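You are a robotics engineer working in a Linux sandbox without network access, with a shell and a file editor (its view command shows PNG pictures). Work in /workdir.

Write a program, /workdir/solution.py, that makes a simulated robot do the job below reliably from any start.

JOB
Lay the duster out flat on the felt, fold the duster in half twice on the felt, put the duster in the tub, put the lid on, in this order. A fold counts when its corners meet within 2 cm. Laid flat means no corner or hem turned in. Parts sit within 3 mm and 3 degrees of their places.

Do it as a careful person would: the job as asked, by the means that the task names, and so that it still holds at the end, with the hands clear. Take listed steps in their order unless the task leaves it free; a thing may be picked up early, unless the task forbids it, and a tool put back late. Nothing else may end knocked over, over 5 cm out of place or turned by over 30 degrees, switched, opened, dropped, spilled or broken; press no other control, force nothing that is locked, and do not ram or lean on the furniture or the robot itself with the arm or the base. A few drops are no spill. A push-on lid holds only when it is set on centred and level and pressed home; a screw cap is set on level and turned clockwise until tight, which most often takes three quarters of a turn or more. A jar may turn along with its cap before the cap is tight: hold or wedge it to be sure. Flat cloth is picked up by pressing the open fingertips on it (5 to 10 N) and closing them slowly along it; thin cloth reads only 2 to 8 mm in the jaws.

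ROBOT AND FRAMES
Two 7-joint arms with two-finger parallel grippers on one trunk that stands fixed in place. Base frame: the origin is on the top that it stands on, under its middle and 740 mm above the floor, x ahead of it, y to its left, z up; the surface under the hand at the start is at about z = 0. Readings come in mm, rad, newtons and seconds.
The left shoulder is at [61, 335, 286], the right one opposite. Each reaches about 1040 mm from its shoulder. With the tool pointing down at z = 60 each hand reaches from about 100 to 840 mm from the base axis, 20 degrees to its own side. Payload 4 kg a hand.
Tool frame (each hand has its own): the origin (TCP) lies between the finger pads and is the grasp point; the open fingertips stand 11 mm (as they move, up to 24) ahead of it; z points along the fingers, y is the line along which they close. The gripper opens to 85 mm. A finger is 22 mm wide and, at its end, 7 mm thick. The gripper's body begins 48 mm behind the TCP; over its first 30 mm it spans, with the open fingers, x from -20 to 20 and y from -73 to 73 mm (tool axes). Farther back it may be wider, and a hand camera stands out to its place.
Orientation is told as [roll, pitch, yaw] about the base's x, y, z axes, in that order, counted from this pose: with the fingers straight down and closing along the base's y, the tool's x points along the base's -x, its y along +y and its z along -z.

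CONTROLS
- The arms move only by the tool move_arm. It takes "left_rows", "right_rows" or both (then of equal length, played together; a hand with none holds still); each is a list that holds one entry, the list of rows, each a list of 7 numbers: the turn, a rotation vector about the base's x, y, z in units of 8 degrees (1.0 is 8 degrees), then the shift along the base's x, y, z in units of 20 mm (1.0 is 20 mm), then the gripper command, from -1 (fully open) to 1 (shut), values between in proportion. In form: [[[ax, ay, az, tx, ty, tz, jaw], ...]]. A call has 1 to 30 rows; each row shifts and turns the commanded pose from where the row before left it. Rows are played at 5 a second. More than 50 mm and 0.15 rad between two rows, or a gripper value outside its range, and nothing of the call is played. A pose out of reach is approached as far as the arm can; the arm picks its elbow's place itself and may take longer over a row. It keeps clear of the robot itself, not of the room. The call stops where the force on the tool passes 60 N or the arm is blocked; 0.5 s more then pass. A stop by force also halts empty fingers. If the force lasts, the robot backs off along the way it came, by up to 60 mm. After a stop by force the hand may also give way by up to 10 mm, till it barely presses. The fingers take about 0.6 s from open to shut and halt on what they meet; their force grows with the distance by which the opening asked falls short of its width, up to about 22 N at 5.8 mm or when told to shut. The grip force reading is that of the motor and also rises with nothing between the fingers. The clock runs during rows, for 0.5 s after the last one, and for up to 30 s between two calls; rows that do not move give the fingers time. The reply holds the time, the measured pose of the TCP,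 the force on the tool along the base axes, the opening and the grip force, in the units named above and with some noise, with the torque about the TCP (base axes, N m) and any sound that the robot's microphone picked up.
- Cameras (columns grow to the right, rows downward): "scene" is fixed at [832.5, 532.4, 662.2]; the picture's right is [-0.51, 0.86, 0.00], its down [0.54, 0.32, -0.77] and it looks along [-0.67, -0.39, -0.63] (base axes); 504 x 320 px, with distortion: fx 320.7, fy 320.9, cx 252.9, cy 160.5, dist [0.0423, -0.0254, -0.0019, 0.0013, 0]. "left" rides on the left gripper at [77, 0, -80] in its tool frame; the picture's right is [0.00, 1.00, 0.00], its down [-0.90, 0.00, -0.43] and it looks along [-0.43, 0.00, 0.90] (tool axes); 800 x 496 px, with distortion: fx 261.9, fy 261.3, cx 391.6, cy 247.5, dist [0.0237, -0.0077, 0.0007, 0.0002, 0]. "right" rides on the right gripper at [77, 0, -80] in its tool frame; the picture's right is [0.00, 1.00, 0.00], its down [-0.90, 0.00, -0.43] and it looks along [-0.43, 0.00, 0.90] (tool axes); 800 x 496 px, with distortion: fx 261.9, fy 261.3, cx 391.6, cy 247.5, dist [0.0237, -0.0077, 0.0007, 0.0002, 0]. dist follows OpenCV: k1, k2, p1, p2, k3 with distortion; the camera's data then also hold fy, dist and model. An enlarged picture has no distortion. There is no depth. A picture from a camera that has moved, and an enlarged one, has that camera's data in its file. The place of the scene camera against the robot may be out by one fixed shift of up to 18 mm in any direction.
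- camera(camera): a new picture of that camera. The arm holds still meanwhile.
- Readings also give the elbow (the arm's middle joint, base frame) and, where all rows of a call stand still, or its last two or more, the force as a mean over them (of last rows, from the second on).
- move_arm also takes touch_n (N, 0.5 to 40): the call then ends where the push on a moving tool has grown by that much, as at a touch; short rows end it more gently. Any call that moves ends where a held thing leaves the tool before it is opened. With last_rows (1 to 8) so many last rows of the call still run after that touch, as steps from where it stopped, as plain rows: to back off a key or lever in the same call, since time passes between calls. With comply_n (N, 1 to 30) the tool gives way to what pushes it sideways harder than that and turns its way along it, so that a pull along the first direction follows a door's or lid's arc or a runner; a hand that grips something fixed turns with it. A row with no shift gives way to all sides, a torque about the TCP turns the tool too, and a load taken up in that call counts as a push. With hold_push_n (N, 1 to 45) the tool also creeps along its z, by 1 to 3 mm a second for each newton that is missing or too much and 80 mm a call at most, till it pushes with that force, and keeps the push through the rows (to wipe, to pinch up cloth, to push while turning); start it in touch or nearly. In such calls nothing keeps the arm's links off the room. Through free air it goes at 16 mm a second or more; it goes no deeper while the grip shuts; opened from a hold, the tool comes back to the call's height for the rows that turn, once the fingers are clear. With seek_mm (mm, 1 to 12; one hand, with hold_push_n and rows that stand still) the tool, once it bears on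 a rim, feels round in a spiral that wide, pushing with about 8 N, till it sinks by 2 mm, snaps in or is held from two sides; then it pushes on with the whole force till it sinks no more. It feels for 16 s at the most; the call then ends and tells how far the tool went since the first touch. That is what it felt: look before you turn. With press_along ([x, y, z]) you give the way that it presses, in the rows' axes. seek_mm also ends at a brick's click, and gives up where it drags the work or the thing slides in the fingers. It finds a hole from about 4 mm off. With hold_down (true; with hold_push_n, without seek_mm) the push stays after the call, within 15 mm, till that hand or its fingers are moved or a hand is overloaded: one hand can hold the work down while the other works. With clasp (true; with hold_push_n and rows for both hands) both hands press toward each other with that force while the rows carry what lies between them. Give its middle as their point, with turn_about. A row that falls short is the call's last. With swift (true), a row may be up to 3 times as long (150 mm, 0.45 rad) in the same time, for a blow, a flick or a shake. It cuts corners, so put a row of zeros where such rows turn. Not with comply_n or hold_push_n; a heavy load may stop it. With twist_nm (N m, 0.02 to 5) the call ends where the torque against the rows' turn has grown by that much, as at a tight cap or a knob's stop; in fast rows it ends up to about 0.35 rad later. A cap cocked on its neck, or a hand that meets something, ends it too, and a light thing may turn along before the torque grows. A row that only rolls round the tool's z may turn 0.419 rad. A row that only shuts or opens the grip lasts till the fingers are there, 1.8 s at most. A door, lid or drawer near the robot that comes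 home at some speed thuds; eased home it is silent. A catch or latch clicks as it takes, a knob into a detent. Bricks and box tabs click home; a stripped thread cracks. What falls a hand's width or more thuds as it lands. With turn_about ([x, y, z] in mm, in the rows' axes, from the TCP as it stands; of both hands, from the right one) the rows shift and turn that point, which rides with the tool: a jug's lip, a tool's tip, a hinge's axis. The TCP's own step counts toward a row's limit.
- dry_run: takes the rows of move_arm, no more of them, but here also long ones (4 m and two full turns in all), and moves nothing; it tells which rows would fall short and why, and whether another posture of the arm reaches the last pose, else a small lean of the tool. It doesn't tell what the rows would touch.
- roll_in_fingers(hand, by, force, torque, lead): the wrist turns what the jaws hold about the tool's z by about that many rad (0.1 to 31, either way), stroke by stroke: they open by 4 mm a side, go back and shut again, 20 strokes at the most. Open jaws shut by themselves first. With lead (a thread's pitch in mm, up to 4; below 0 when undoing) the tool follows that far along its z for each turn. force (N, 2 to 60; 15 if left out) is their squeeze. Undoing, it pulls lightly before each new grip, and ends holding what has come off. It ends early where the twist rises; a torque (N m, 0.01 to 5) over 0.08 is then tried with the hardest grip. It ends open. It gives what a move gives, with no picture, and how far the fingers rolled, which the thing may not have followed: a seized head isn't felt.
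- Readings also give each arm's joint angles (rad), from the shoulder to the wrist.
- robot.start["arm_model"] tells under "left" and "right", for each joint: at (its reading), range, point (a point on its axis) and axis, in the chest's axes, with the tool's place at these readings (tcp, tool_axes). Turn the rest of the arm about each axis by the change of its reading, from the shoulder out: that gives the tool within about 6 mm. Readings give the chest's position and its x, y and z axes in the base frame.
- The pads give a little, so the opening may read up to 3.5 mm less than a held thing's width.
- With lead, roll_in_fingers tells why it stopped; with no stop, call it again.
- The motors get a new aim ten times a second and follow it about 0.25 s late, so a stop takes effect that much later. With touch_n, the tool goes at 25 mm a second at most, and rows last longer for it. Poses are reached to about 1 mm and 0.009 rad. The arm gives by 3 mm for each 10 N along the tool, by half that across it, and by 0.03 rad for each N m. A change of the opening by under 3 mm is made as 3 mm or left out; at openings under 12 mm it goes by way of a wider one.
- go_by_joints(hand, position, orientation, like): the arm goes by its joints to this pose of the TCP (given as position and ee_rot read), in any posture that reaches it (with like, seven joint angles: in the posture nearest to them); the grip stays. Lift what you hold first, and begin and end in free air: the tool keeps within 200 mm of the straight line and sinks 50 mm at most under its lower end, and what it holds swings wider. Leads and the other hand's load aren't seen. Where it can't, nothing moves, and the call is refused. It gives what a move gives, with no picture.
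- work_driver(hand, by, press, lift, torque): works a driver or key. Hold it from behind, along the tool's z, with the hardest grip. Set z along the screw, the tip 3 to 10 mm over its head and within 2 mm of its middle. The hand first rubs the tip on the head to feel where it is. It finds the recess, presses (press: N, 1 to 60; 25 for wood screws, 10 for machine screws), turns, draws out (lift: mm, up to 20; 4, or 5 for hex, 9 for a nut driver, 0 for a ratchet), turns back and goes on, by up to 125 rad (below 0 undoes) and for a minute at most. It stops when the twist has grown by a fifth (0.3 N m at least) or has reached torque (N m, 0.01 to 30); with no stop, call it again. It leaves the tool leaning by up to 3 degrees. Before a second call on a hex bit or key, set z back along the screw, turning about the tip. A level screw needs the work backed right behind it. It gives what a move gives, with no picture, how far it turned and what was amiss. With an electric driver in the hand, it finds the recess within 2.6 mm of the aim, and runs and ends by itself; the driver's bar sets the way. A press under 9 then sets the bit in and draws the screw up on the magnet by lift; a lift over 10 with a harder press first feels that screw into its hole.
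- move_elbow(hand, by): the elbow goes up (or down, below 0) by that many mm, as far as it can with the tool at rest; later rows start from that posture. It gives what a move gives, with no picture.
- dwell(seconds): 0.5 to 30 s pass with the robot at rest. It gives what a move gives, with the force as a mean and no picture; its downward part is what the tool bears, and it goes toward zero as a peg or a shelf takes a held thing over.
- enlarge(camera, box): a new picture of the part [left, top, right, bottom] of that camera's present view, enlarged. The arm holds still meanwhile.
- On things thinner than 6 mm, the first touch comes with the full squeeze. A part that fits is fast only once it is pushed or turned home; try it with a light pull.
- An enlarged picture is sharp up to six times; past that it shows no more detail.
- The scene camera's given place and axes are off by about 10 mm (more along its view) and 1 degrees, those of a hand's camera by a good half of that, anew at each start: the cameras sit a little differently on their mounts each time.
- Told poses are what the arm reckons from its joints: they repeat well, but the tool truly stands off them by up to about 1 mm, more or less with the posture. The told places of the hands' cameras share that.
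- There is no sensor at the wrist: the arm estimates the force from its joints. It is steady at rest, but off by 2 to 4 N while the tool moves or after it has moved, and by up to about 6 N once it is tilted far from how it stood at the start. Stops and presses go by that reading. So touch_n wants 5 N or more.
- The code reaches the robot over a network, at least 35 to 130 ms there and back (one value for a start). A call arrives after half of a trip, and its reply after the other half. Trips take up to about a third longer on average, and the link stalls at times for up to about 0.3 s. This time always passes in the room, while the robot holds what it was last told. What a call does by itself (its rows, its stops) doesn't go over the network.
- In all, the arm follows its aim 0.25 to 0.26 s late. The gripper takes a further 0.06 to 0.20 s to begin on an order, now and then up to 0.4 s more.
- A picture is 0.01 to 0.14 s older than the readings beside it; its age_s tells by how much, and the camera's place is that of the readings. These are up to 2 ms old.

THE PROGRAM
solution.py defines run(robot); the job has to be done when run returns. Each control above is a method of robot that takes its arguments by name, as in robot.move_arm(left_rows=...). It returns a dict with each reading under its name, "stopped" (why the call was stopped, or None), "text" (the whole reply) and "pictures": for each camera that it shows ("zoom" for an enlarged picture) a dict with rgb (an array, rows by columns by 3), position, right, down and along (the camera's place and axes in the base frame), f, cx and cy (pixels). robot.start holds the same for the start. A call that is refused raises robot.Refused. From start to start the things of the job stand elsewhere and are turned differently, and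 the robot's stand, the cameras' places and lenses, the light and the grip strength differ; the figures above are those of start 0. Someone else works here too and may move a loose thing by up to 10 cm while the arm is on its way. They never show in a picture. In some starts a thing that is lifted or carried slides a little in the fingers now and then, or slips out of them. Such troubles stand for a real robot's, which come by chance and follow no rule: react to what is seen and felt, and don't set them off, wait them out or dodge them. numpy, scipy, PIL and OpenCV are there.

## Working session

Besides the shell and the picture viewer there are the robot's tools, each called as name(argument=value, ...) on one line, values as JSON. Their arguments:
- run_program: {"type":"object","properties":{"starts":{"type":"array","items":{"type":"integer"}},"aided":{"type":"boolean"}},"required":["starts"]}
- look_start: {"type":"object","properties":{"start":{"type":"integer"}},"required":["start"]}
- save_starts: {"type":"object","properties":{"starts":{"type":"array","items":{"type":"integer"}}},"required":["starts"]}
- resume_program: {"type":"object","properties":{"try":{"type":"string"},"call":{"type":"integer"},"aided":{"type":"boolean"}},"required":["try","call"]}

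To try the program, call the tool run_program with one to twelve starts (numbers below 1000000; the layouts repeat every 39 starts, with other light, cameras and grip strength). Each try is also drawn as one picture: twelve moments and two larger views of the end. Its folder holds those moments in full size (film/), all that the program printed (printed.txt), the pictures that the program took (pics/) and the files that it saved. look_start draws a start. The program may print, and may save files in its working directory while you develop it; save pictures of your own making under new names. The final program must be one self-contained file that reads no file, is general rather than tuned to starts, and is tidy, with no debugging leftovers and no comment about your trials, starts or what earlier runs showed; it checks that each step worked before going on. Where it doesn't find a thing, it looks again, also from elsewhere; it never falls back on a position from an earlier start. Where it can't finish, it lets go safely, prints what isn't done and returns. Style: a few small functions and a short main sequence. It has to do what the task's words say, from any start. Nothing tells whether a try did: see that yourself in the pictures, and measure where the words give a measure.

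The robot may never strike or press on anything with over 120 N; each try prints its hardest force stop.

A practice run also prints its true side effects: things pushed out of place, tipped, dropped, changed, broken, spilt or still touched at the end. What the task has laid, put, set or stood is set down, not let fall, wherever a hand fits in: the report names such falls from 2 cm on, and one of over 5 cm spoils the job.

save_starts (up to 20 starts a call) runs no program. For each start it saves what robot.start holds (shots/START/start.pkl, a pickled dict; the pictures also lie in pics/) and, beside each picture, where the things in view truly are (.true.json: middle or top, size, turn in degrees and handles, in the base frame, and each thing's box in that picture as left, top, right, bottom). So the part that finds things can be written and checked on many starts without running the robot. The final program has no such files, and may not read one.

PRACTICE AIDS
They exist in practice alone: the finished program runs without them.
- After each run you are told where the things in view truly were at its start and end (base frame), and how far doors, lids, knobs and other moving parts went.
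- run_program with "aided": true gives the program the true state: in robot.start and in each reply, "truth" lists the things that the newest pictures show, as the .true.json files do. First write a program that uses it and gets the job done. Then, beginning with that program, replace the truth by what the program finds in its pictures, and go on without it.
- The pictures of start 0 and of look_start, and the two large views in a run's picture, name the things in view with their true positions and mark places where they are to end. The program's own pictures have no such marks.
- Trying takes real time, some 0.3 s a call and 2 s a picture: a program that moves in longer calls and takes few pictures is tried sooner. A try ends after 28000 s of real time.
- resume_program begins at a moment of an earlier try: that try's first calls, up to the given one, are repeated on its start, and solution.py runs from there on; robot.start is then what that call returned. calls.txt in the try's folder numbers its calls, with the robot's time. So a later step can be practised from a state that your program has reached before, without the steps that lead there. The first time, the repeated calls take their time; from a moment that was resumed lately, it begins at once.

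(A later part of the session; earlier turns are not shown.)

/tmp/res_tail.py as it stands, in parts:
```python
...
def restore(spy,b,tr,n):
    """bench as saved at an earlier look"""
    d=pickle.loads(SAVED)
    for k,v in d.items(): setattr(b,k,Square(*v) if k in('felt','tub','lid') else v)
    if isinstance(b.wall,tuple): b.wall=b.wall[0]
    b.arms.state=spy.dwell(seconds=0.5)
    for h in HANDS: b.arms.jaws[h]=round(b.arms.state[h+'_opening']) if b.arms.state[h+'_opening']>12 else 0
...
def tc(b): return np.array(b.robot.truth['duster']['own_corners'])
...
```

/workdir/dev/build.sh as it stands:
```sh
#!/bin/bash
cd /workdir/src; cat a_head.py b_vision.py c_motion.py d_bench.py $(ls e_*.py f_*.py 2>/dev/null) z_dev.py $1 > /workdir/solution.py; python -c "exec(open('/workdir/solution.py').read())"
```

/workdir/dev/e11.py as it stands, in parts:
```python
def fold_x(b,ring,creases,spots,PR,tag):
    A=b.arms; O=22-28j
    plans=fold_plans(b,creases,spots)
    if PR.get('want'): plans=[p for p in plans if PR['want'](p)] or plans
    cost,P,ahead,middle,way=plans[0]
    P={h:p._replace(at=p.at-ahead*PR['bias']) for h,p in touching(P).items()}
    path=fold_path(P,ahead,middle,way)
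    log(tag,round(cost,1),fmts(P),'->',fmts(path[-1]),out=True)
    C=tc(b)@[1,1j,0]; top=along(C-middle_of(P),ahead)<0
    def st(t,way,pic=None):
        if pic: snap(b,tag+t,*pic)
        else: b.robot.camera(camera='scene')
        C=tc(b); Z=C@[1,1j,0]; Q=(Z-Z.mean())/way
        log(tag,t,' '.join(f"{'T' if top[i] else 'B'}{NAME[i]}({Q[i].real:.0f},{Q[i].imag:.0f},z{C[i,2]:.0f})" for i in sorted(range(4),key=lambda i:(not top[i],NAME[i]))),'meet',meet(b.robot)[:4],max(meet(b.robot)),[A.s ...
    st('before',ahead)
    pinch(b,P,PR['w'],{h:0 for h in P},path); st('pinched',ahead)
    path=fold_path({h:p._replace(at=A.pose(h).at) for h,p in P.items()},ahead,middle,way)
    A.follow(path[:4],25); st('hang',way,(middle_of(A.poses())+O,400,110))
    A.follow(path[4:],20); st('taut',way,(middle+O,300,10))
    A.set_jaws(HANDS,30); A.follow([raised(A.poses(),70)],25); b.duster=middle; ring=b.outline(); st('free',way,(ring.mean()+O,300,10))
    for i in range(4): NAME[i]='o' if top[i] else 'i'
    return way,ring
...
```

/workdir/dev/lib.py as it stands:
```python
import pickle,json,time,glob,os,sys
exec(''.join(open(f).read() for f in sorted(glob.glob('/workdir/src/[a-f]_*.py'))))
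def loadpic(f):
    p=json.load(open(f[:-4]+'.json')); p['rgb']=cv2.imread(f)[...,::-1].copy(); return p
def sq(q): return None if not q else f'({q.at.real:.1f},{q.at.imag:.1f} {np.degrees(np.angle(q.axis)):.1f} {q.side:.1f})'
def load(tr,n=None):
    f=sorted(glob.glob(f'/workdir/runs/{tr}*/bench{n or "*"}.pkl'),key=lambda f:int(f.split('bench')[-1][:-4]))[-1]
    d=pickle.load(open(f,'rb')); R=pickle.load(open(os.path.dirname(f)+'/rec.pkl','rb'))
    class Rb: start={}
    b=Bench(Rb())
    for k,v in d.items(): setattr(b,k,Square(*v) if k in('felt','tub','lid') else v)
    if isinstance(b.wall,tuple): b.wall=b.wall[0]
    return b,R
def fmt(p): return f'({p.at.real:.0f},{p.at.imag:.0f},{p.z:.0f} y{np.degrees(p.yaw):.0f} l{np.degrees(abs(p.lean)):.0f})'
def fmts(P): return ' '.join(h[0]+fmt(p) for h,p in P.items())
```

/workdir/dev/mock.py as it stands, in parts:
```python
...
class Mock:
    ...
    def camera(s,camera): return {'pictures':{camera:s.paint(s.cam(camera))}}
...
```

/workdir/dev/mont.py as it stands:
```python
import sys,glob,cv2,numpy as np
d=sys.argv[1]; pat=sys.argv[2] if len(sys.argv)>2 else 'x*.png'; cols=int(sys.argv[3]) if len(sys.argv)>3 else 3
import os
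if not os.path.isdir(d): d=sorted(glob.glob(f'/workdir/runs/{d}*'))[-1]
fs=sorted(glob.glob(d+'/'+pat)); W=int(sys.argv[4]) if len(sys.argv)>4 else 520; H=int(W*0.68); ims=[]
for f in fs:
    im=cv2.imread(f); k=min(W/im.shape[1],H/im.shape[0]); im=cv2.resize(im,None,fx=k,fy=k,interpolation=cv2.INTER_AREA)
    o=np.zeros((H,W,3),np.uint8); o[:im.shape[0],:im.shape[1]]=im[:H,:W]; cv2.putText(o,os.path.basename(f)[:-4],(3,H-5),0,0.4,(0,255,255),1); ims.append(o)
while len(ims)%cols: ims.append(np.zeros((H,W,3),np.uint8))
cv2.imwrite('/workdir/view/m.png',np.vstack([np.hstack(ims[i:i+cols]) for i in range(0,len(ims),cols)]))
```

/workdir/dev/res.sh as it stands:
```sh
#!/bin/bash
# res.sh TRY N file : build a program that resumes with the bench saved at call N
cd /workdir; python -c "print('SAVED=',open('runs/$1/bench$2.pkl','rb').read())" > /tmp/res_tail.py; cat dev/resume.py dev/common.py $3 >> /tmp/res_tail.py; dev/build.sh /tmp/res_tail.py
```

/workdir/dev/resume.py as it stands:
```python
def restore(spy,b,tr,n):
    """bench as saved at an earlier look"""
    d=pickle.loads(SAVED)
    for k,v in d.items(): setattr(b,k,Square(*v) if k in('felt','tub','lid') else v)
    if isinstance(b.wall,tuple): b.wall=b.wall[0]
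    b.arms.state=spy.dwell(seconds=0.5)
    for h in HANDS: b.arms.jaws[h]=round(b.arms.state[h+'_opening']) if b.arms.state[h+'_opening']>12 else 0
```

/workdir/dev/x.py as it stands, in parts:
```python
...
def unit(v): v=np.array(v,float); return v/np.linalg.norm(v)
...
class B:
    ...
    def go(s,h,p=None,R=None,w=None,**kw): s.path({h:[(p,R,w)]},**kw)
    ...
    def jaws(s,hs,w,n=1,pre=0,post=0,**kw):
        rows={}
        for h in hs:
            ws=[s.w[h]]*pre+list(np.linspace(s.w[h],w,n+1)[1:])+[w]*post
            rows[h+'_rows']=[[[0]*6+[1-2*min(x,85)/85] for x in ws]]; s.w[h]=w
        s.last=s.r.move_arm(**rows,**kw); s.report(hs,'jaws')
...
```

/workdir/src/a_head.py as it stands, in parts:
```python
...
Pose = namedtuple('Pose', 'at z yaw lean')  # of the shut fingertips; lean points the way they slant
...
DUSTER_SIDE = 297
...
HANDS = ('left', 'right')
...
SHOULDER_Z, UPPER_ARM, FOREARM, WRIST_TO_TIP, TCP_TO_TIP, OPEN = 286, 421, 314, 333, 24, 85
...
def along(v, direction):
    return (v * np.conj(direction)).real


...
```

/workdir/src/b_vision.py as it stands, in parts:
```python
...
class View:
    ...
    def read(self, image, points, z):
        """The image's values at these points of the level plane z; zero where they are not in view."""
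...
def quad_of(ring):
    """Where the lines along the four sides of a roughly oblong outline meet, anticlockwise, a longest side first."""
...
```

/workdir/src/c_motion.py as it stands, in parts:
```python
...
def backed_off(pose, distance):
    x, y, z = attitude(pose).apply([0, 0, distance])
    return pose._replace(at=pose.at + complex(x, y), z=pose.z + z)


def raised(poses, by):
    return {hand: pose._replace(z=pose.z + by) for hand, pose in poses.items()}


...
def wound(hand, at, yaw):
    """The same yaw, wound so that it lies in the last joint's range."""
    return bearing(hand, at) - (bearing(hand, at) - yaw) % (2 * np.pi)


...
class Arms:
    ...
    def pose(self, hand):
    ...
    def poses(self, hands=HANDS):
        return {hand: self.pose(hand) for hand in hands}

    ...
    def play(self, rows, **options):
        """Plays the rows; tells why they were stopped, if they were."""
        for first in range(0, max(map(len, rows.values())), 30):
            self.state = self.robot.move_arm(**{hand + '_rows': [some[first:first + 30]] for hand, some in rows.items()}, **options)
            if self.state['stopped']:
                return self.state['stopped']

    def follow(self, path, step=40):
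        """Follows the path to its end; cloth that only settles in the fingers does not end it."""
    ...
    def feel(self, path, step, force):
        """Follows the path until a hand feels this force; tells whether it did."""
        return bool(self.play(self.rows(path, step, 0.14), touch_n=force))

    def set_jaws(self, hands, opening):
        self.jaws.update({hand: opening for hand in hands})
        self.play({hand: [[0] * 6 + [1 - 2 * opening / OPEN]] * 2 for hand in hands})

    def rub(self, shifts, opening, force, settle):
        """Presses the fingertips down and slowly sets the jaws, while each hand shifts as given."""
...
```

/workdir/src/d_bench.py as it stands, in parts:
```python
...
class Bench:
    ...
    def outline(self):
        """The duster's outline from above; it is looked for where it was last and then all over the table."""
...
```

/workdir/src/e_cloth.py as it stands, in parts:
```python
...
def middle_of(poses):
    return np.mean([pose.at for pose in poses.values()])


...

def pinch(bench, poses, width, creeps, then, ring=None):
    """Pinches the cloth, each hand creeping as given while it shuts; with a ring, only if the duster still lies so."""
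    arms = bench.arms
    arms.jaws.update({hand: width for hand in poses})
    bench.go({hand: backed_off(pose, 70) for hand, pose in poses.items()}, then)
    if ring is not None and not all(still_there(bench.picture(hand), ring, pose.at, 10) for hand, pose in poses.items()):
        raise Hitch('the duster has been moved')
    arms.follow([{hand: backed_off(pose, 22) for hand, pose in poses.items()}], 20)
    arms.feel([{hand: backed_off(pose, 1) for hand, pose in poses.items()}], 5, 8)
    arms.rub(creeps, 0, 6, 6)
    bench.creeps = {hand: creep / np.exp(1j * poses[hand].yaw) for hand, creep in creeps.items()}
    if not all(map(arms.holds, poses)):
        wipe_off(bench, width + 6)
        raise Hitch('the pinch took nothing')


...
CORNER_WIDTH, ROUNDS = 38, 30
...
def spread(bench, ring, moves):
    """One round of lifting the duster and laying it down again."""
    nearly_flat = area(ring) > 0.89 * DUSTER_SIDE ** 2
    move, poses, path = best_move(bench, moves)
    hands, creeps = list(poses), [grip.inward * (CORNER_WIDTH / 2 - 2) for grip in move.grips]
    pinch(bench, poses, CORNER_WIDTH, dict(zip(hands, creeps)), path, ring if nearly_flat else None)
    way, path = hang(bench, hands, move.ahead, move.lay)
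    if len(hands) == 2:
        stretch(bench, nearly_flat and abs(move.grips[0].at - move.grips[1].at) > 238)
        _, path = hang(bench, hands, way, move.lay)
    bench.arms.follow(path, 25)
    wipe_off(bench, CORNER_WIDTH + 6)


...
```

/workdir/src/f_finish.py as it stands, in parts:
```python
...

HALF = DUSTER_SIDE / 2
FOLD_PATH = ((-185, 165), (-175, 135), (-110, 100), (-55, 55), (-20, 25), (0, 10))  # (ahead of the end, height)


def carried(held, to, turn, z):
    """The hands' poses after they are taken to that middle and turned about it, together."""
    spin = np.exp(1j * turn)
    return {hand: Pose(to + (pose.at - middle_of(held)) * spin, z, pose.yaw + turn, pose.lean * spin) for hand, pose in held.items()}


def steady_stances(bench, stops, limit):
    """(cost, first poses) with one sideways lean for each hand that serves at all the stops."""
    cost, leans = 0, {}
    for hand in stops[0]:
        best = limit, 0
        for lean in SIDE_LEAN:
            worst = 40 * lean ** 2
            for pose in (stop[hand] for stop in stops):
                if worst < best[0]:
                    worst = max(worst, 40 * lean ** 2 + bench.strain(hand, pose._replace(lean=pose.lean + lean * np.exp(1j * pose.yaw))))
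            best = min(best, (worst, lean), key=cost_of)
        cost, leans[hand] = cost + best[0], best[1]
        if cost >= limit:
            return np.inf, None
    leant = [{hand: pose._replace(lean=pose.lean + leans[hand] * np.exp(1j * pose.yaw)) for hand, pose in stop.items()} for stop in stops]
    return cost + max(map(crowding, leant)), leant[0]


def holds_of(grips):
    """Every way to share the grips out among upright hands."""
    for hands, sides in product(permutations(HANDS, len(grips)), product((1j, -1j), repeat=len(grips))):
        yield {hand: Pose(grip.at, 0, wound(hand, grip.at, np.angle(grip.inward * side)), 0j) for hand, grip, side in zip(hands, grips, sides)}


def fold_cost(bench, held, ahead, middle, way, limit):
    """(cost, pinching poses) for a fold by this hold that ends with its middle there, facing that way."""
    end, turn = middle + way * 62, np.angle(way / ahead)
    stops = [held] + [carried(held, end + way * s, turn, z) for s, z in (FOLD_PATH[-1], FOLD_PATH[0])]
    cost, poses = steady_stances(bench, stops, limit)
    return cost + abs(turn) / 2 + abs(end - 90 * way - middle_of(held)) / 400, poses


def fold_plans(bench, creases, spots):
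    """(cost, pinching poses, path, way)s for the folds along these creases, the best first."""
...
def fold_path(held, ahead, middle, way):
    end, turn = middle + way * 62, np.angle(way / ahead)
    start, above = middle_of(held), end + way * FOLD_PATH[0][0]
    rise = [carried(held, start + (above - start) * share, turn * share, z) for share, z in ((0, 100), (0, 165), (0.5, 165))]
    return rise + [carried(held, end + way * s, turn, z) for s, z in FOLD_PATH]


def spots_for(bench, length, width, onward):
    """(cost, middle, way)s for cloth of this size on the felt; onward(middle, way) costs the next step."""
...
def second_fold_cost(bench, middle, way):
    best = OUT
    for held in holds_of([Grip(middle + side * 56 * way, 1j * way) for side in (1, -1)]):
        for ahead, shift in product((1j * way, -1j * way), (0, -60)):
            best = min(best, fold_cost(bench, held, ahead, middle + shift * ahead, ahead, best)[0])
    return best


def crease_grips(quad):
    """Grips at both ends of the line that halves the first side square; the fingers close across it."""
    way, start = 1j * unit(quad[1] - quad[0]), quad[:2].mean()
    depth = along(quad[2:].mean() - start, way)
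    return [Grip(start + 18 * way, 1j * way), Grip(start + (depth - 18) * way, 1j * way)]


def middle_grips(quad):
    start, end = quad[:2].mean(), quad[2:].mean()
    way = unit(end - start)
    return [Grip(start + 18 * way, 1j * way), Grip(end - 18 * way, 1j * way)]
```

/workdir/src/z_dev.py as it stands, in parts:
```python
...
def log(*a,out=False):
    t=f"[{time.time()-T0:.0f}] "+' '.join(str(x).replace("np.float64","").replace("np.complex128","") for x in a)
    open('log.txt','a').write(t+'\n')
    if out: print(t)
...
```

```bash
cd /workdir; python dev/mont.py 047 'x*.png' 4 400
```

```text
(no output)
```

View /workdir/view/m.png

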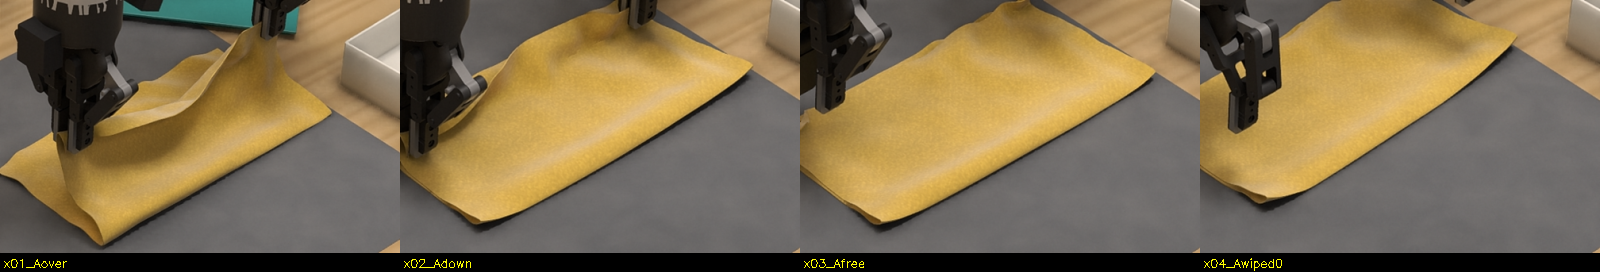

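```bash
cd /workdir; python - <<'E'
s=open('src/f_finish.py').read()
s=s.replace("FOLD_PATH = ((-185, 165), (-175, 135), (-110, 100), (-55, 55), (-20, 25), (0, 10))  # (ahead of the end, height)",
"FOLD_PATH = ((-185, 165, 0), (-175, 135, 0), (-110, 100, 0.3), (-55, 55, 0.6), (-20, 28, 0.9), (0, 14, 1))  # ahead of the end, height, share of the pitch")
s=s.replace('''def carried(held, to, turn, z):
    """The hands' poses after they are taken to that middle and turned about it, together."""
    spin = np.exp(1j * turn)
    return {hand: Pose(to + (pose.at - middle_of(held)) * spin, z, pose.yaw + turn, pose.lean * spin) for hand, pose in held.items()}
''','''def carried(held, to, turn, z, lean=0):
    """The hands' poses after they are taken to that middle, turned about it and leant, together."""
    spin = np.exp(1j * turn)
    return {hand: Pose(to + (pose.at - middle_of(held)) * spin, z, pose.yaw + turn, pose.lean * spin + lean) for hand, pose in held.items()}
''')
s=s.replace("    return cost + max(map(crowding, leant)), leant[0]","    cost += max(map(crowding, leant))\n    return (cost, leant[0]) if cost < limit else (np.inf, None)")
s=s.replace("[carried(held, end + way * s, turn, z) for s, z in (FOLD_PATH[-1], FOLD_PATH[0])]","[carried(held, end + way * s, turn, z, -way * share * PITCH[0]) for s, z, share in (FOLD_PATH[-1], FOLD_PATH[0])]")
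s=s.replace("return rise + [carried(held, end + way * s, turn, z) for s, z in FOLD_PATH]","return rise + [carried(held, end + way * s, turn, z, -way * share * PITCH[0]) for s, z, share in FOLD_PATH]")
s=s.replace("HALF = DUSTER_SIDE / 2\n","HALF = DUSTER_SIDE / 2\nPITCH = [0]\n")
open('src/f_finish.py','w').write(s)
s=open('dev/e11.py').read()
s=s.replace("A=b.arms; O=22-28j\n","A=b.arms; O=PR.get('O',22-28j); PITCH[0]=PR['pitch']\n")
s=s.replace("A.follow([raised(A.poses(),70)],25); b.duster=middle","A.follow([{h:backed_off(p,25) for h,p in A.poses().items()},{h:backed_off(p,40)._replace(z=90,lean=0j) for h,p in A.poses().items()}],25); b.duster=middle")
s=s.replace("A.set_jaws(HANDS,30)","A.set_jaws(HANDS,18)")
open('dev/e11.py','w').write(s)
E
cat > /tmp/t.py <<'E'
exec(open('/workdir/dev/lib.py').read())
b,R=load('036_start2',48); ring=R[-1]['ring']; quad=quad_of(ring)
S=spots_for(b,HALF,DUSTER_SIDE,lambda m,w:second_fold_cost(b,m,w))
pl=fold_plans(b,[middle_grips(quad),middle_grips(np.roll(quad,1))],S)
c,P,a,m,w=pl[0]
q=m+w*np.array([-74+148j,-74-148j,74-148j,74+148j])
S=spots_for(b,HALF,HALF,lambda m,w:abs(np.angle((b.tub.at-m)/w))/4)
for p in (0.3,0.45,0.6,0.75):
  PITCH[0]=p; pl=fold_plans(b,[crease_grips(q)],S); print(p)
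  for c,P,a,m,w in pl[:2]: print(round(c,1),fmts(P),'->',fmts(fold_path(P,a,m,w)[-1]),np.round(m),round(np.degrees(np.angle(w))))
E
python /tmp/t.py
```

```text
0.3
5.6 r(525,185,0 y-255 l7) l(496,293,0 y-75 l0) -> r(474,163,14 y-255 l19) l(444,271,14 y-75 l17) (399+201j) 15
6.1 r(525,185,0 y-255 l14) l(496,293,0 y-75 l7) -> r(511,127,14 y-255 l22) l(482,235,14 y-75 l19) (437+164j) 15
0.45
11.5 r(525,185,0 y-255 l14) l(496,293,0 y-75 l0) -> r(429,57,14 y-255 l29) l(399,165,14 y-75 l26) (474+127j) -165
11.8 r(525,185,0 y-255 l21) l(496,293,0 y-75 l7) -> r(437,200,14 y-255 l33) l(407,308,14 y-75 l27) (362+238j) 15
0.6
13.2 r(525,185,0 y-255 l7) l(496,293,0 y-75 l0) -> r(520,57,14 y-285 l35) l(548,166,14 y-105 l34) (474+127j) -15
13.9 r(525,185,0 y-255 l14) l(496,293,0 y-75 l0) -> r(519,132,14 y-285 l37) l(548,240,14 y-105 l34) (474+202j) -15
0.75
```

```bash
cd /workdir; (cat dev/e11.py; echo "P1=dict(w=46,bias=0,pitch=0); P2=dict(w=48,bias=0,pitch=0)") | sed 's/, (0, 14, 1))/, (0, 10, 1))/' > /tmp/x.py; sed -i 's/(-20, 28, 0.9), (0, 14, 1))/(-20, 25, 0.9), (0, 10, 1))/' src/f_finish.py; dev/res.sh 036_start2 48 /tmp/x.py; rm -f view/m.png
```

```text
(no output)
```

resume_program(try="036_start2", call=140, aided=true)

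```text
start 2: the program ran to its end; ended at 346 s after 35 calls; force stops 0; side effects: none; picture: runs/048_start2/film.png
truly, at the start (base frame, mm): duster middle [199.0, 77.0, 17.0], its own corners [[311.0, 62.0, 5.0], [261.0, -10.0, 6.0], [125.0, 131.0, 1.0], [252.0, 153.0, 4.0]], 29% lying open; felt top [474.0, 276.0, 0.0], turned 45.0 degrees; duster tub top [768.0, 477.0, 4.0], turned 46.0 degrees; tub middle [768.0, 477.0, 25.0], turned 46.0 degrees; tub lid middle [545.0, 630.0, 17.0], turned -54.0 degrees
truly, at the end (base frame, mm): duster middle [466.0, 212.0, 7.0], its own corners [[426.0, 122.0, 1.0], [383.0, 167.0, 1.0], [421.0, 169.0, 1.0], [434.0, 119.0, 1.0]], 29% lying open; felt top [474.0, 276.0, 0.0], turned 45.0 degrees; duster tub top [768.0, 477.0, 4.0], turned 46.0 degrees; tub middle [768.0, 477.0, 25.0], turned 46.0 degrees; tub lid middle [545.0, 630.0, 17.0], turned -54.0 degrees
[17] A 1.2 r(331,179,0 y-133 l0) l(508,366,0 y-133 l0) -> r(370,265,10 y-165 l0) l(618,333,10 y-165 l0)
[26] A before T(-146,148,z1) T(-145,-144,z1) B(147,143,z3) B(144,-147,z1) meet [293, 289, 289, 291] 413 [85.1, 0.0]
[53] A pinched T(-128,150,z1) T(-129,-144,z1) B(130,143,z3) B(127,-149,z1) meet [258, 293, 256, 294] 393 [2.4, 2.0]
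[68] A hang T(0,145,z28) T(-9,-142,z34) B(4,144,z31) B(5,-148,z28) meet [5, 292, 16, 287] 293 [2.4, 2.0]
[80] A taut T(-1,146,z3) T(-3,-144,z3) B(5,145,z1) B(-1,-147,z4) meet [6, 292, 3, 291] 293 [2.4, 2.0]
[90] A free T(-1,146,z3) T(-3,-144,z3) B(5,145,z1) B(-1,-147,z3) meet [6, 292, 3, 291] 293 [85.1, 18.0]
[91] B 0.5 r(523,186,0 y-255 l0) l(494,293,0 y-75 l0) -> r(548,164,10 y-255 l0) l(519,272,10 y-75 l0)
[92] B before Ti(-145,4,z1) To(-146,-2,z3) Bi(147,-0,z3) Bo(144,-2,z3) meet [6, 292, 3, 291] 293 [85.1, 18.0]
[139] B pinched Ti(-136,6,z1) To(-130,-4,z1) Bi(138,2,z4) Bo(128,-4,z2) meet [11, 273, 11, 258] 273 [3.5, 2.0]
[157] B hang Ti(5,32,z1) To(-16,-29,z30) Bi(17,25,z1) Bo(-5,-27,z27) meet [71, 15, 62, 12] 71 [3.5, 2.0]
[175] B taut Ti(-26,31,z1) To(3,-25,z1) Bi(11,23,z1) Bo(11,-29,z1) meet [63, 38, 52, 9] 71 [4.0, 2.0]
[182] EXC Hitch('the left hand did not get there: None') [('test', 1122), ('fold_x', 1112), ('follow', 411)]
[182] end t 346.0 calls 35 [(0.98), (0.5)]
```

```bash
cd /workdir; python dev/mont.py 048 'x*.png' 3 500
```

```text
(no output)
```

View /workdir/view/m.png

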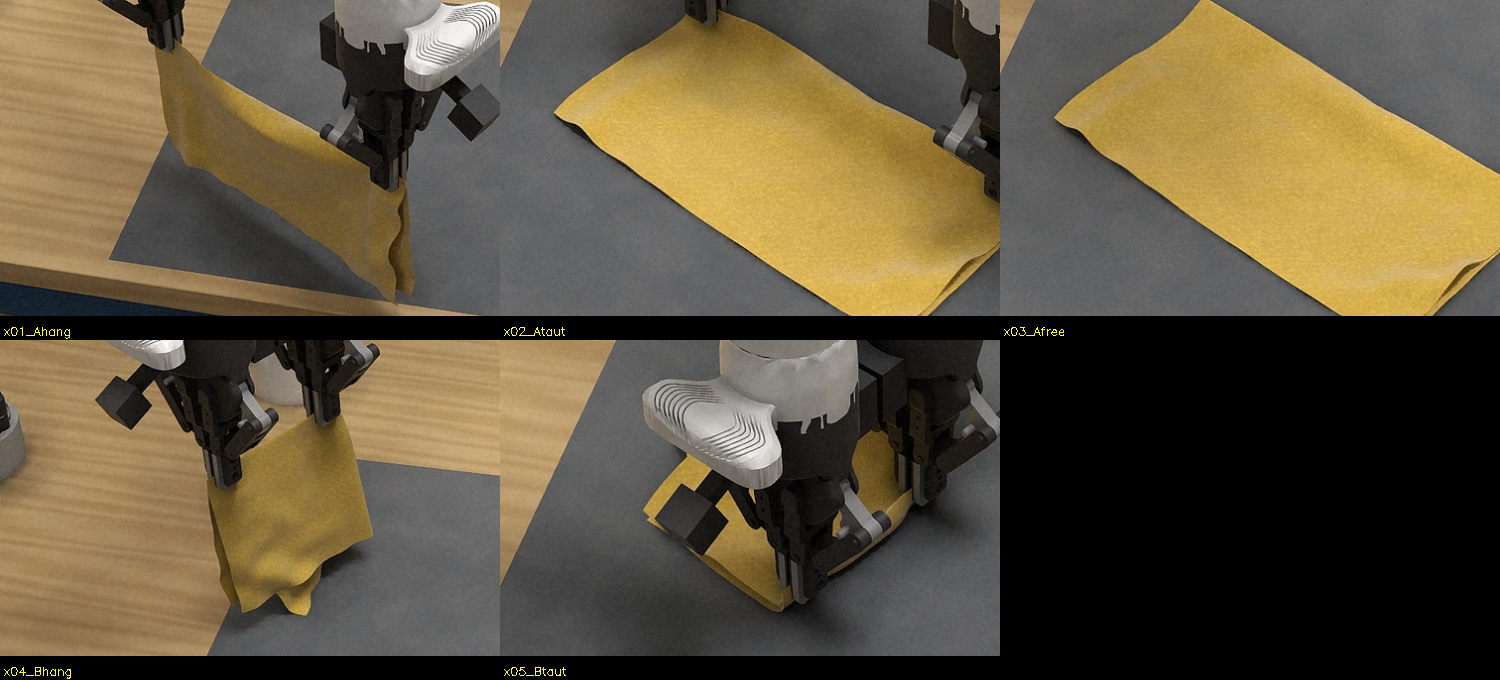

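```bash
cd /workdir; sed -n 1108,1113p runs/048_start2/solution.py | cut -c1-200; tail -22 runs/048_start2/calls.txt | cut -c1-150; tail -5 runs/048_start2/log.txt | cut -c1-200; ls runs/048_start2
```

```text
    pinch(b,P,PR['w'],{h:0 for h in P},path); st('pinched',ahead)
    path=fold_path({h:p._replace(at=A.pose(h).at) for h,p in P.items()},ahead,middle,way)
    A.follow(path[:4],25); st('hang',way,(middle_of(A.poses())+O,400,110))
    A.follow(path[4:],20); st('taut',way,(middle+O,300,10))
    A.set_jaws(HANDS,18); A.follow([{h:backed_off(p,25) for h,p in A.poses().items()},{h:backed_off(p,40)._replace(z=90,lean=0j) for h,p in A.poses().items()}],25); b.duster=middle; ring=b.outline(); 
    for i in range(4): NAME[i]='o' if top[i] else 'i'
154 301.1 s enlarge
155 305.6 s move_arm
156 305.8 s enlarge
157 307.1 s move_arm
158 308.8 s move_arm
159 309.1 s dry_run
160 313.1 s move_arm
161 313.3 s enlarge
162 313.6 s enlarge
163 314.4 s camera
164 314.9 s dry_run
165 320.0 s move_arm
166 322.0 s move_arm
167 323.7 s move_arm
168 335.1 s move_arm
169 335.3 s camera
170 339.0 s move_arm
171 339.1 s enlarge
172 343.0 s move_arm
173 343.1 s enlarge
174 344.4 s move_arm
175 346.0 s move_arm
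[139] B pinched Ti(-136,6,z1) To(-130,-4,z1) Bi(138,2,z4) Bo(128,-4,z2) meet [11, 273, 11, 258] 273 [3.5, 2.0]
[157] B hang Ti(5,32,z1) To(-16,-29,z30) Bi(17,25,z1) Bo(-5,-27,z27) meet [71, 15, 62, 12] 71 [3.5, 2.0]
[175] B taut Ti(-26,31,z1) To(3,-25,z1) Bi(11,23,z1) Bo(11,-29,z1) meet [63, 38, 52, 9] 71 [4.0, 2.0]
[182] EXC Hitch('the left hand did not get there: None') [('test', 1122), ('fold_x', 1112), ('follow', 411)]
[182] end t 346.0 calls 35 [(0.98), (0.5)]
bench21.pkl
bench4.pkl
calls.txt
film
film.png
log.txt
pics
printed.txt
rec.pkl
solution.py
x01_Ahang.png
x02_Ataut.png
x03_Afree.png
x04_Bhang.png
x05_Btaut.png
```

View /workdir/runs/048_start2/film.png

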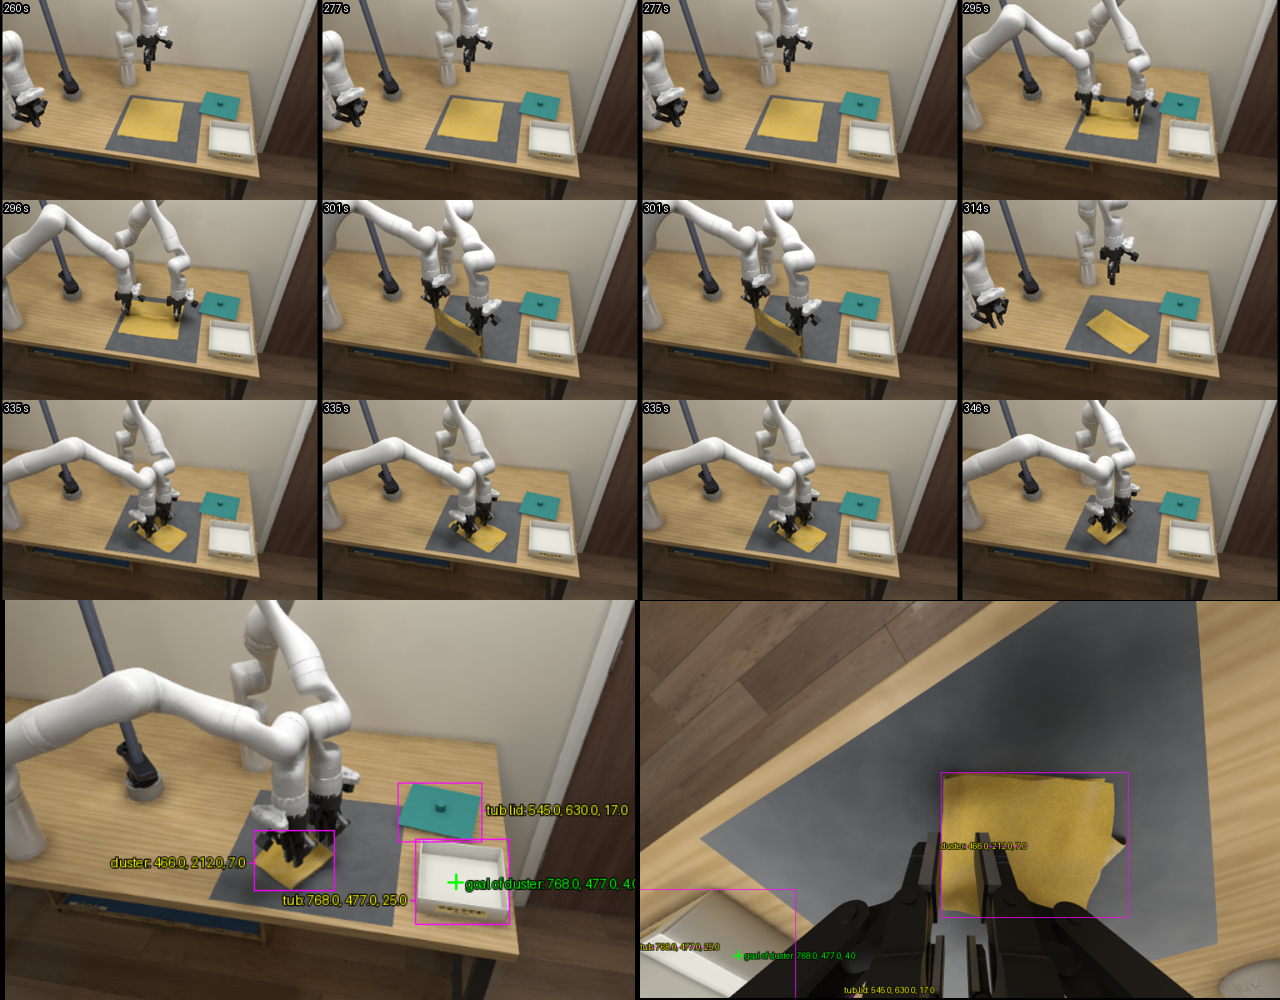

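```bash
cd /workdir; ls runs/048_start2/film runs/048_start2/pics | head -60 | tr '\n' ' '; for r in 040 042 046; do echo $r; awk '{d=$2-p; p=$2; if(NR>140) printf "%s:%.1f%s ",$1,d,substr($4,1,1)}' runs/${r}_start2/calls.txt; echo; done
```

```text
runs/048_start2/film: 00_260s.png 01_277s.png 02_277s.png 03_295s.png 04_296s.png 05_301s.png 06_301s.png 07_314s.png 08_335s.png 09_335s.png 10_335s.png 11_346s.png  runs/048_start2/pics: 172_zoom.json 172_zoom.png 176_zoom.json 176_zoom.png 177_scene.json 177_scene.png 184_scene.json 184_scene.png 186_scene.json 186_scene.png 187_zoom.json 187_zoom.png 189_zoom.json 189_zoom.png 194_zoom.json 194_zoom.png 195_zoom.json 195_zoom.png 196_scene.json 196_scene.png 203_scene.json 203_scene.png 205_zoom.json 205_zoom.png 207_zoom.json 207_zoom.png 040
141:1.2d 142:0.3d 143:1.6m 144:0.2e 145:5.9d 146:4.2m 147:1.4m 148:1.6m 149:0.2c 150:6.8m 151:0.2c 152:0.3d 153:3.4m 154:0.2c 155:0.1e 156:5.2m 157:0.2c 158:1.3m 159:1.4m 160:0.2d 161:3.8m 162:0.1e 163:0.3e 164:1.2d 165:0.2d 166:1.7m 167:0.1e 168:7.7d 169:6.6m 170:1.2m 171:1.7m 172:0.1c 173:4.5m 174:0.1c 175:2.0d 176:2.9m 177:0.1c 178:0.2e 179:4.6m 180:0.2c 181:1.4m 182:1.4m 183:0.2d 184:6.7m 185:0.2e 186:0.2e 
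042
141:1.2d 142:0.2d 143:1.7m 144:0.1e 145:8.5c 146:0.2d 147:4.0m 148:1.3m 149:1.6m 150:6.9m 151:0.2c 152:4.6m 153:0.2c 154:0.1e 155:3.8m 156:0.2e 157:1.4m 158:1.4m 159:0.2d 160:4.3m 161:0.1e 162:0.3e 163:0.7c 164:0.5d 165:4.4m 166:1.2m 167:1.6m 168:6.9m 169:0.1c 170:5.0m 171:0.2e 172:3.7m 173:0.2e 174:2.5m 175:1.4m 176:0.5d 177:3.9m 178:0.2e 179:0.2e 
046
141:1.2d 142:0.2d 143:1.7m 144:0.1e 145:8.5c 146:0.2d 147:4.0m 148:1.3m 149:1.6m 150:6.9m 151:0.2c 152:4.6m 153:0.2c 154:0.1e 155:3.8m 156:0.2e 157:1.4m 158:1.4m 159:0.2d 160:4.3m 161:0.1e 162:1.2d 163:0.2d 164:1.7m 165:0.2e 166:1.2c 167:0.2d 168:4.8m 169:1.3m 170:1.6m 171:4.5m 172:0.2c 173:4.2m 174:1.3m 175:0.1c 176:0.2d 177:2.1m 178:1.3m 179:1.6m 180:4.5m 181:0.2c 182:3.2m 183:0.2c 184:0.2e 185:3.3m 186:0.2e 187:3.8m 188:0.2e 189:4.3m 190:1.2m 191:0.2d 192:4.3m 193:0.1e 194:0.4e 
```

```bash
cd /workdir; cat > dev/e15.py <<'E'
def rubx(A,h,opening,force,settle,step):
    count=int(abs(A.jaws[h]-opening)//step)+1
    widths=np.r_[[A.jaws[h]]*settle,np.linspace(A.jaws[h],opening,count+1)[1:],[opening]*2]
    A.jaws[h]=opening; A.play({h:[[0,0,0,0.006*(-1)**k,0,0,1-2*w/OPEN] for k,w in enumerate(widths)]},hold_push_n=force)
def test(spy,b):
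    restore(spy,b,0,0); ring=b.outline(); A=b.arms; h='left'
    for k,(pos,W,F,step,side,lean) in enumerate(VAR):
        spy.camera(camera='scene'); C=tc(b)@[1,1j,0]; m=C.mean(); way=unit(C[2]+C[3]-C[0]-C[1]); w=-1j*way; w=w if along(ring.mean()-m,w)>0 else -w
        def spans():
            spy.camera(camera='scene'); Z=along(tc(b)@[1,1j,0],way); return np.array([Z[3]-Z[0],Z[2]-Z[1]])
        s0=spans()
        p=Pose(m+w*side+pos*way,0,wound(h,m,np.angle(w)),lean*w); A.jaws[h]=W; b.go({h:backed_off(p,50)})
        A.follow([{h:backed_off(p,22)}],20); A.feel([{h:backed_off(p,1)}],5,8); t=spy.t
        rubx(A,h,0,F,6,step); s1=spans(); o=A.state[h+'_opening']; f=A.state[h+'_contact_force'][2]; z=A.pose(h).z; t=spy.t-t
        A.follow([{h:p._replace(z=40)}],10); o2=A.state[h+'_opening']
        A.follow([{h:p._replace(z=8)}],10); A.feel([{h:backed_off(p,1)}],5,8); rubx(A,h,W+10,F,3,step); A.follow([{h:p._replace(z=40)}],20)
        log((pos,W,F,step,side,lean),'from',np.round(s0),'uptake',np.round(s0-s1),'open',o,o2,'f',f,'z',round(z,1),'t',round(t,1),out=True)
E
(cat dev/e15.py; echo "VAR=[(0,52,10,4.5,18,0),(-62,52,6,4.5,18,0),(62,52,6,13,18,0),(-99,52,10,13,18,0),(99,52,15,4.5,18,0),(25,52,10,4.5,22,0.13)]") > /tmp/x.py; dev/res.sh 048_start2 21 /tmp/x.py
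```

```text
(no output)
```

resume_program(try="048_start2", call=161, aided=true)

```text
start 2: the program ran to its end; ended at 427 s after 69 calls; force stops 0; side effects: none; picture: runs/049_start2/film.png
truly, at the start (base frame, mm): duster middle [199.0, 77.0, 17.0], its own corners [[311.0, 62.0, 5.0], [261.0, -10.0, 6.0], [125.0, 131.0, 1.0], [252.0, 153.0, 4.0]], 29% lying open; felt top [474.0, 276.0, 0.0], turned 45.0 degrees; duster tub top [768.0, 477.0, 4.0], turned 46.0 degrees; tub middle [768.0, 477.0, 25.0], turned 46.0 degrees; tub lid middle [545.0, 630.0, 17.0], turned -54.0 degrees
truly, at the end (base frame, mm): duster middle [498.0, 206.0, 5.0], its own corners [[381.0, 120.0, 8.0], [381.0, 136.0, 1.0], [592.0, 136.0, 1.0], [621.0, 145.0, 1.0]], 45% lying open; felt top [474.0, 276.0, 0.0], turned 45.0 degrees; duster tub top [768.0, 477.0, 4.0], turned 46.0 degrees; tub middle [768.0, 477.0, 25.0], turned 46.0 degrees; tub lid middle [545.0, 630.0, 17.0], turned -54.0 degrees
[105] (0, 52, 10, 4.5, 18, 0) from [291. 292.] uptake [46. 42.] open 8.4 4.0 f 9.8 z 3.1 t 4.9
[157] (-62, 52, 6, 4.5, 18, 0) from [274. 277.] uptake [35. 29.] open 10.8 10.8 f 4.7 z 2.3 t 4.9
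[199] (62, 52, 6, 13, 18, 0) from [260. 275.] uptake [24. 22.] open 10.3 3.3 f 6.0 z 2.4 t 5.0
[234] (-99, 52, 10, 13, 18, 0) from [248. 203.] uptake [-7. 14.] open 4.8 4.8 f 9.7 z 2.0 t 4.9
[273] EXC Hitch('the left hand did not get there: stopped in row 3 (left hand): the held thing left the tool; the commanded pose is now the measured one') [('test', 1108), ('follow', 411)]
[273] end t 427.0 calls 69 [(0.5)]
```

```bash
cd /workdir; python - <<'E'
s=open('src/e_cloth.py').read()
s=s.replace("def pinch(bench, poses, width, creeps, then, ring=None):","def pinch(bench, poses, width, force, creeps, then, ring=None):").replace("arms.rub(creeps, 0, 6, 6)","arms.rub(creeps, 0, force, 6)").replace("pinch(bench, poses, CORNER_WIDTH, dict(","pinch(bench, poses, CORNER_WIDTH, 6, dict(")
open('src/e_cloth.py','w').write(s)
s=open('src/f_finish.py').read()
s=s.replace('''    """Every way to share the grips out among upright hands."""
    for hands, sides in product(permutations(HANDS, len(grips)), product((1j, -1j), repeat=len(grips))):
        yield {hand: Pose(grip.at, 0, wound(hand, grip.at, np.angle(grip.inward * side)), 0j) for hand, grip, side in zip(hands, grips, sides)}
''','''    """Every way to share two grips out among the hands; near each other, they lean apart."""
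    apart = grips[1].at - grips[0].at
    splays = np.array([1, -1]) * unit(apart) * max(0, 170 - abs(apart)) / 600
    for hands, sides in product(permutations(HANDS), product((1j, -1j), repeat=2)):
        yield {hand: Pose(grip.at, 0, wound(hand, grip.at, np.angle(grip.inward * side)), splay)
               for hand, grip, side, splay in zip(hands, grips, sides, splays)}
''')
open('src/f_finish.py','w').write(s)
s=open('dev/e11.py').read()
s=s.replace("pinch(b,P,PR['w'],{","pinch(b,P,PR['w'],PR['F'],{")
s=s.replace("A.follow([{h:backed_off(p,25) for h,p in A.poses().items()},{h:backed_off(p,40)._replace(z=90,lean=0j) for h,p in A.poses().items()}],25)","A.follow([raised(A.poses(),70)],25)")
open('dev/e11.py','w').write(s)
E
cat > /tmp/t.py <<'E'
exec(open('/workdir/dev/lib.py').read())
b,R=load('048_start2',21); ring=R[1]['ring']; q=quad_of(ring); way=np.exp(1j*np.radians(105))
q=np.roll(q,2) if along(q[:2].mean()-q.mean(),way)>0 else q
S=spots_for(b,HALF,HALF,lambda m,w:abs(np.angle((b.tub.at-m)/w))/4)
pl=fold_plans(b,[crease_grips(q)],S)
for c,P,a,m,w in pl[:3]: print(round(c,1),fmts(P),'->',fmts(fold_path(P,a,m,w)[-1]),np.round(m),round(np.degrees(np.angle(w))))
E
python /tmp/t.py
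(cat dev/e11.py; echo "P1=None; WAY=np.exp(1j*np.radians(105)); NM=list('oiio'); P2=dict(w=48,F=10,bias=0,pitch=0)") > /tmp/x.py; dev/res.sh 048_start2 21 /tmp/x.py; rm -f view/m.png
```

```text
0.3 r(523,186,0 y-255 l6) l(494,293,0 y-75 l6) -> r(548,164,10 y-255 l6) l(519,272,10 y-75 l6) (474+202j) 15
0.7 r(523,186,0 y-255 l6) l(494,293,0 y-75 l6) -> r(511,201,10 y-255 l6) l(481,309,10 y-75 l6) (436+238j) 15
2.2 r(523,186,0 y-255 l6) l(494,293,0 y-75 l1) -> r(473,238,10 y-255 l6) l(444,345,10 y-75 l1) (399+275j) 15
```

resume_program(try="048_start2", call=161, aided=true)

```text
start 2: the program ran to its end; ended at 350 s after 22 calls; force stops 0; side effects: none; picture: runs/050_start2/film.png
truly, at the start (base frame, mm): duster middle [199.0, 77.0, 17.0], its own corners [[311.0, 62.0, 5.0], [261.0, -10.0, 6.0], [125.0, 131.0, 1.0], [252.0, 153.0, 4.0]], 29% lying open; felt top [474.0, 276.0, 0.0], turned 45.0 degrees; duster tub top [768.0, 477.0, 4.0], turned 46.0 degrees; tub middle [768.0, 477.0, 25.0], turned 46.0 degrees; tub lid middle [545.0, 630.0, 17.0], turned -54.0 degrees
truly, at the end (base frame, mm): duster middle [462.0, 224.0, 9.0], its own corners [[439.0, 116.0, 1.0], [350.0, 246.0, 10.0], [422.0, 190.0, 3.0], [447.0, 123.0, 1.0]], 30% lying open; felt top [474.0, 276.0, 0.0], turned 45.0 degrees; duster tub top [768.0, 477.0, 4.0], turned 46.0 degrees; tub middle [768.0, 477.0, 25.0], turned 46.0 degrees; tub lid middle [545.0, 630.0, 17.0], turned -54.0 degrees
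[5] B 0.3 r(521,190,0 y-255 l6) l(495,289,0 y-75 l6) -> r(547,169,10 y-255 l6) l(520,267,10 y-75 l6)
[6] B before Ti(-145,4,z1) To(-146,-2,z3) Bi(147,-1,z3) Bo(144,-2,z3) meet [6, 292, 3, 291] 293 [85.1, 18.0]
[41] B pinched Ti(-130,3,z1) To(-126,-2,z3) Bi(133,2,z4) Bo(123,-2,z2) meet [7, 263, 10, 250] 263 [7.3, 4.8]
[54] B hang Ti(-13,76,z1) To(-29,-51,z31) Bi(47,19,z1) Bo(-4,-44,z25) meet [132, 83, 85, 27] 132 [2.0, 2.0]
[66] B taut Ti(-41,91,z11) To(10,-57,z1) Bi(12,19,z3) Bo(19,-53,z1) meet [158, 91, 72, 10] 158 [2.0, 2.0]
[75] B free Ti(-42,92,z10) To(10,-57,z1) Bi(13,19,z3) Bo(19,-53,z1) meet [158, 91, 72, 11] 158 [85.1, 18.0]
[75] end t 349.1 calls 22 [(0.5), (0.29)]
```

```bash
cd /workdir; python dev/mont.py 050 'x*.png' 3 450
```

```text
(no output)
```

View /workdir/view/m.png

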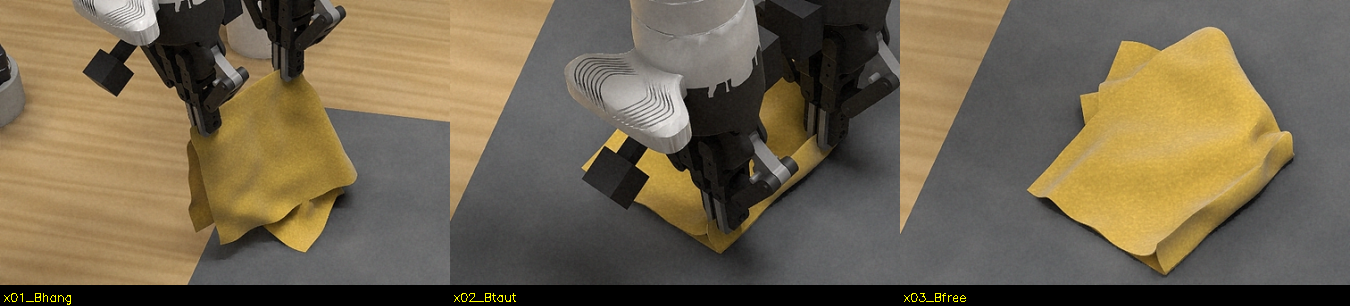

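```bash
cd /workdir; (cat dev/e11.py; echo "P1=None; WAY=np.exp(1j*np.radians(105)); NM=list('oiio'); P2=dict(w=76,F=10,bias=0,pitch=0)") > /tmp/x.py; dev/res.sh 048_start2 21 /tmp/x.py; rm -f view/m.png
```

```text
(no output)
```

resume_program(try="048_start2", call=161, aided=true)

```text
start 2: the program ran to its end; ended at 352 s after 22 calls; force stops 0; side effects: none; picture: runs/051_start2/film.png
truly, at the start (base frame, mm): duster middle [199.0, 77.0, 17.0], its own corners [[311.0, 62.0, 5.0], [261.0, -10.0, 6.0], [125.0, 131.0, 1.0], [252.0, 153.0, 4.0]], 29% lying open; felt top [474.0, 276.0, 0.0], turned 45.0 degrees; duster tub top [768.0, 477.0, 4.0], turned 46.0 degrees; tub middle [768.0, 477.0, 25.0], turned 46.0 degrees; tub lid middle [545.0, 630.0, 17.0], turned -54.0 degrees
truly, at the end (base frame, mm): duster middle [496.0, 212.0, 6.0], its own corners [[445.0, 119.0, 2.0], [440.0, 129.0, 1.0], [424.0, 156.0, 1.0], [447.0, 151.0, 1.0]], 26% lying open; felt top [474.0, 276.0, 0.0], turned 45.0 degrees; duster tub top [768.0, 477.0, 4.0], turned 46.0 degrees; tub middle [768.0, 477.0, 25.0], turned 46.0 degrees; tub lid middle [545.0, 630.0, 17.0], turned -54.0 degrees
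[5] B 0.3 r(522,190,0 y-255 l6) l(495,289,0 y-75 l6) -> r(547,169,10 y-255 l6) l(520,267,10 y-75 l6)
[6] B before Ti(-145,4,z1) To(-146,-2,z3) Bi(147,-0,z3) Bo(144,-2,z3) meet [6, 292, 3, 291] 293 [85.1, 18.0]
[49] B pinched Ti(-114,-1,z1) To(-115,-6,z2) Bi(117,4,z2) Bo(113,3,z2) meet [5, 231, 4, 228] 232 [4.8, 4.4]
[66] B hang Ti(-8,-7,z47) To(-6,-19,z47) Bi(7,16,z31) Bo(8,10,z43) meet [12, 32, 14, 32] 40 [3.5, 3.3]
[84] B taut Ti(-1,-10,z1) To(2,-21,z2) Bi(-10,20,z1) Bo(9,11,z1) meet [12, 31, 21, 33] 43 [3.5, 3.3]
[101] B free Ti(-2,-10,z1) To(1,-21,z2) Bi(-10,21,z1) Bo(11,10,z1) meet [11, 31, 24, 32] 43 [85.1, 18.0]
[101] end t 351.1 calls 22 [(0.5), (0.25)]
```

```bash
cd /workdir; python dev/mont.py 051 'x*.png' 3 450
```

```text
(no output)
```

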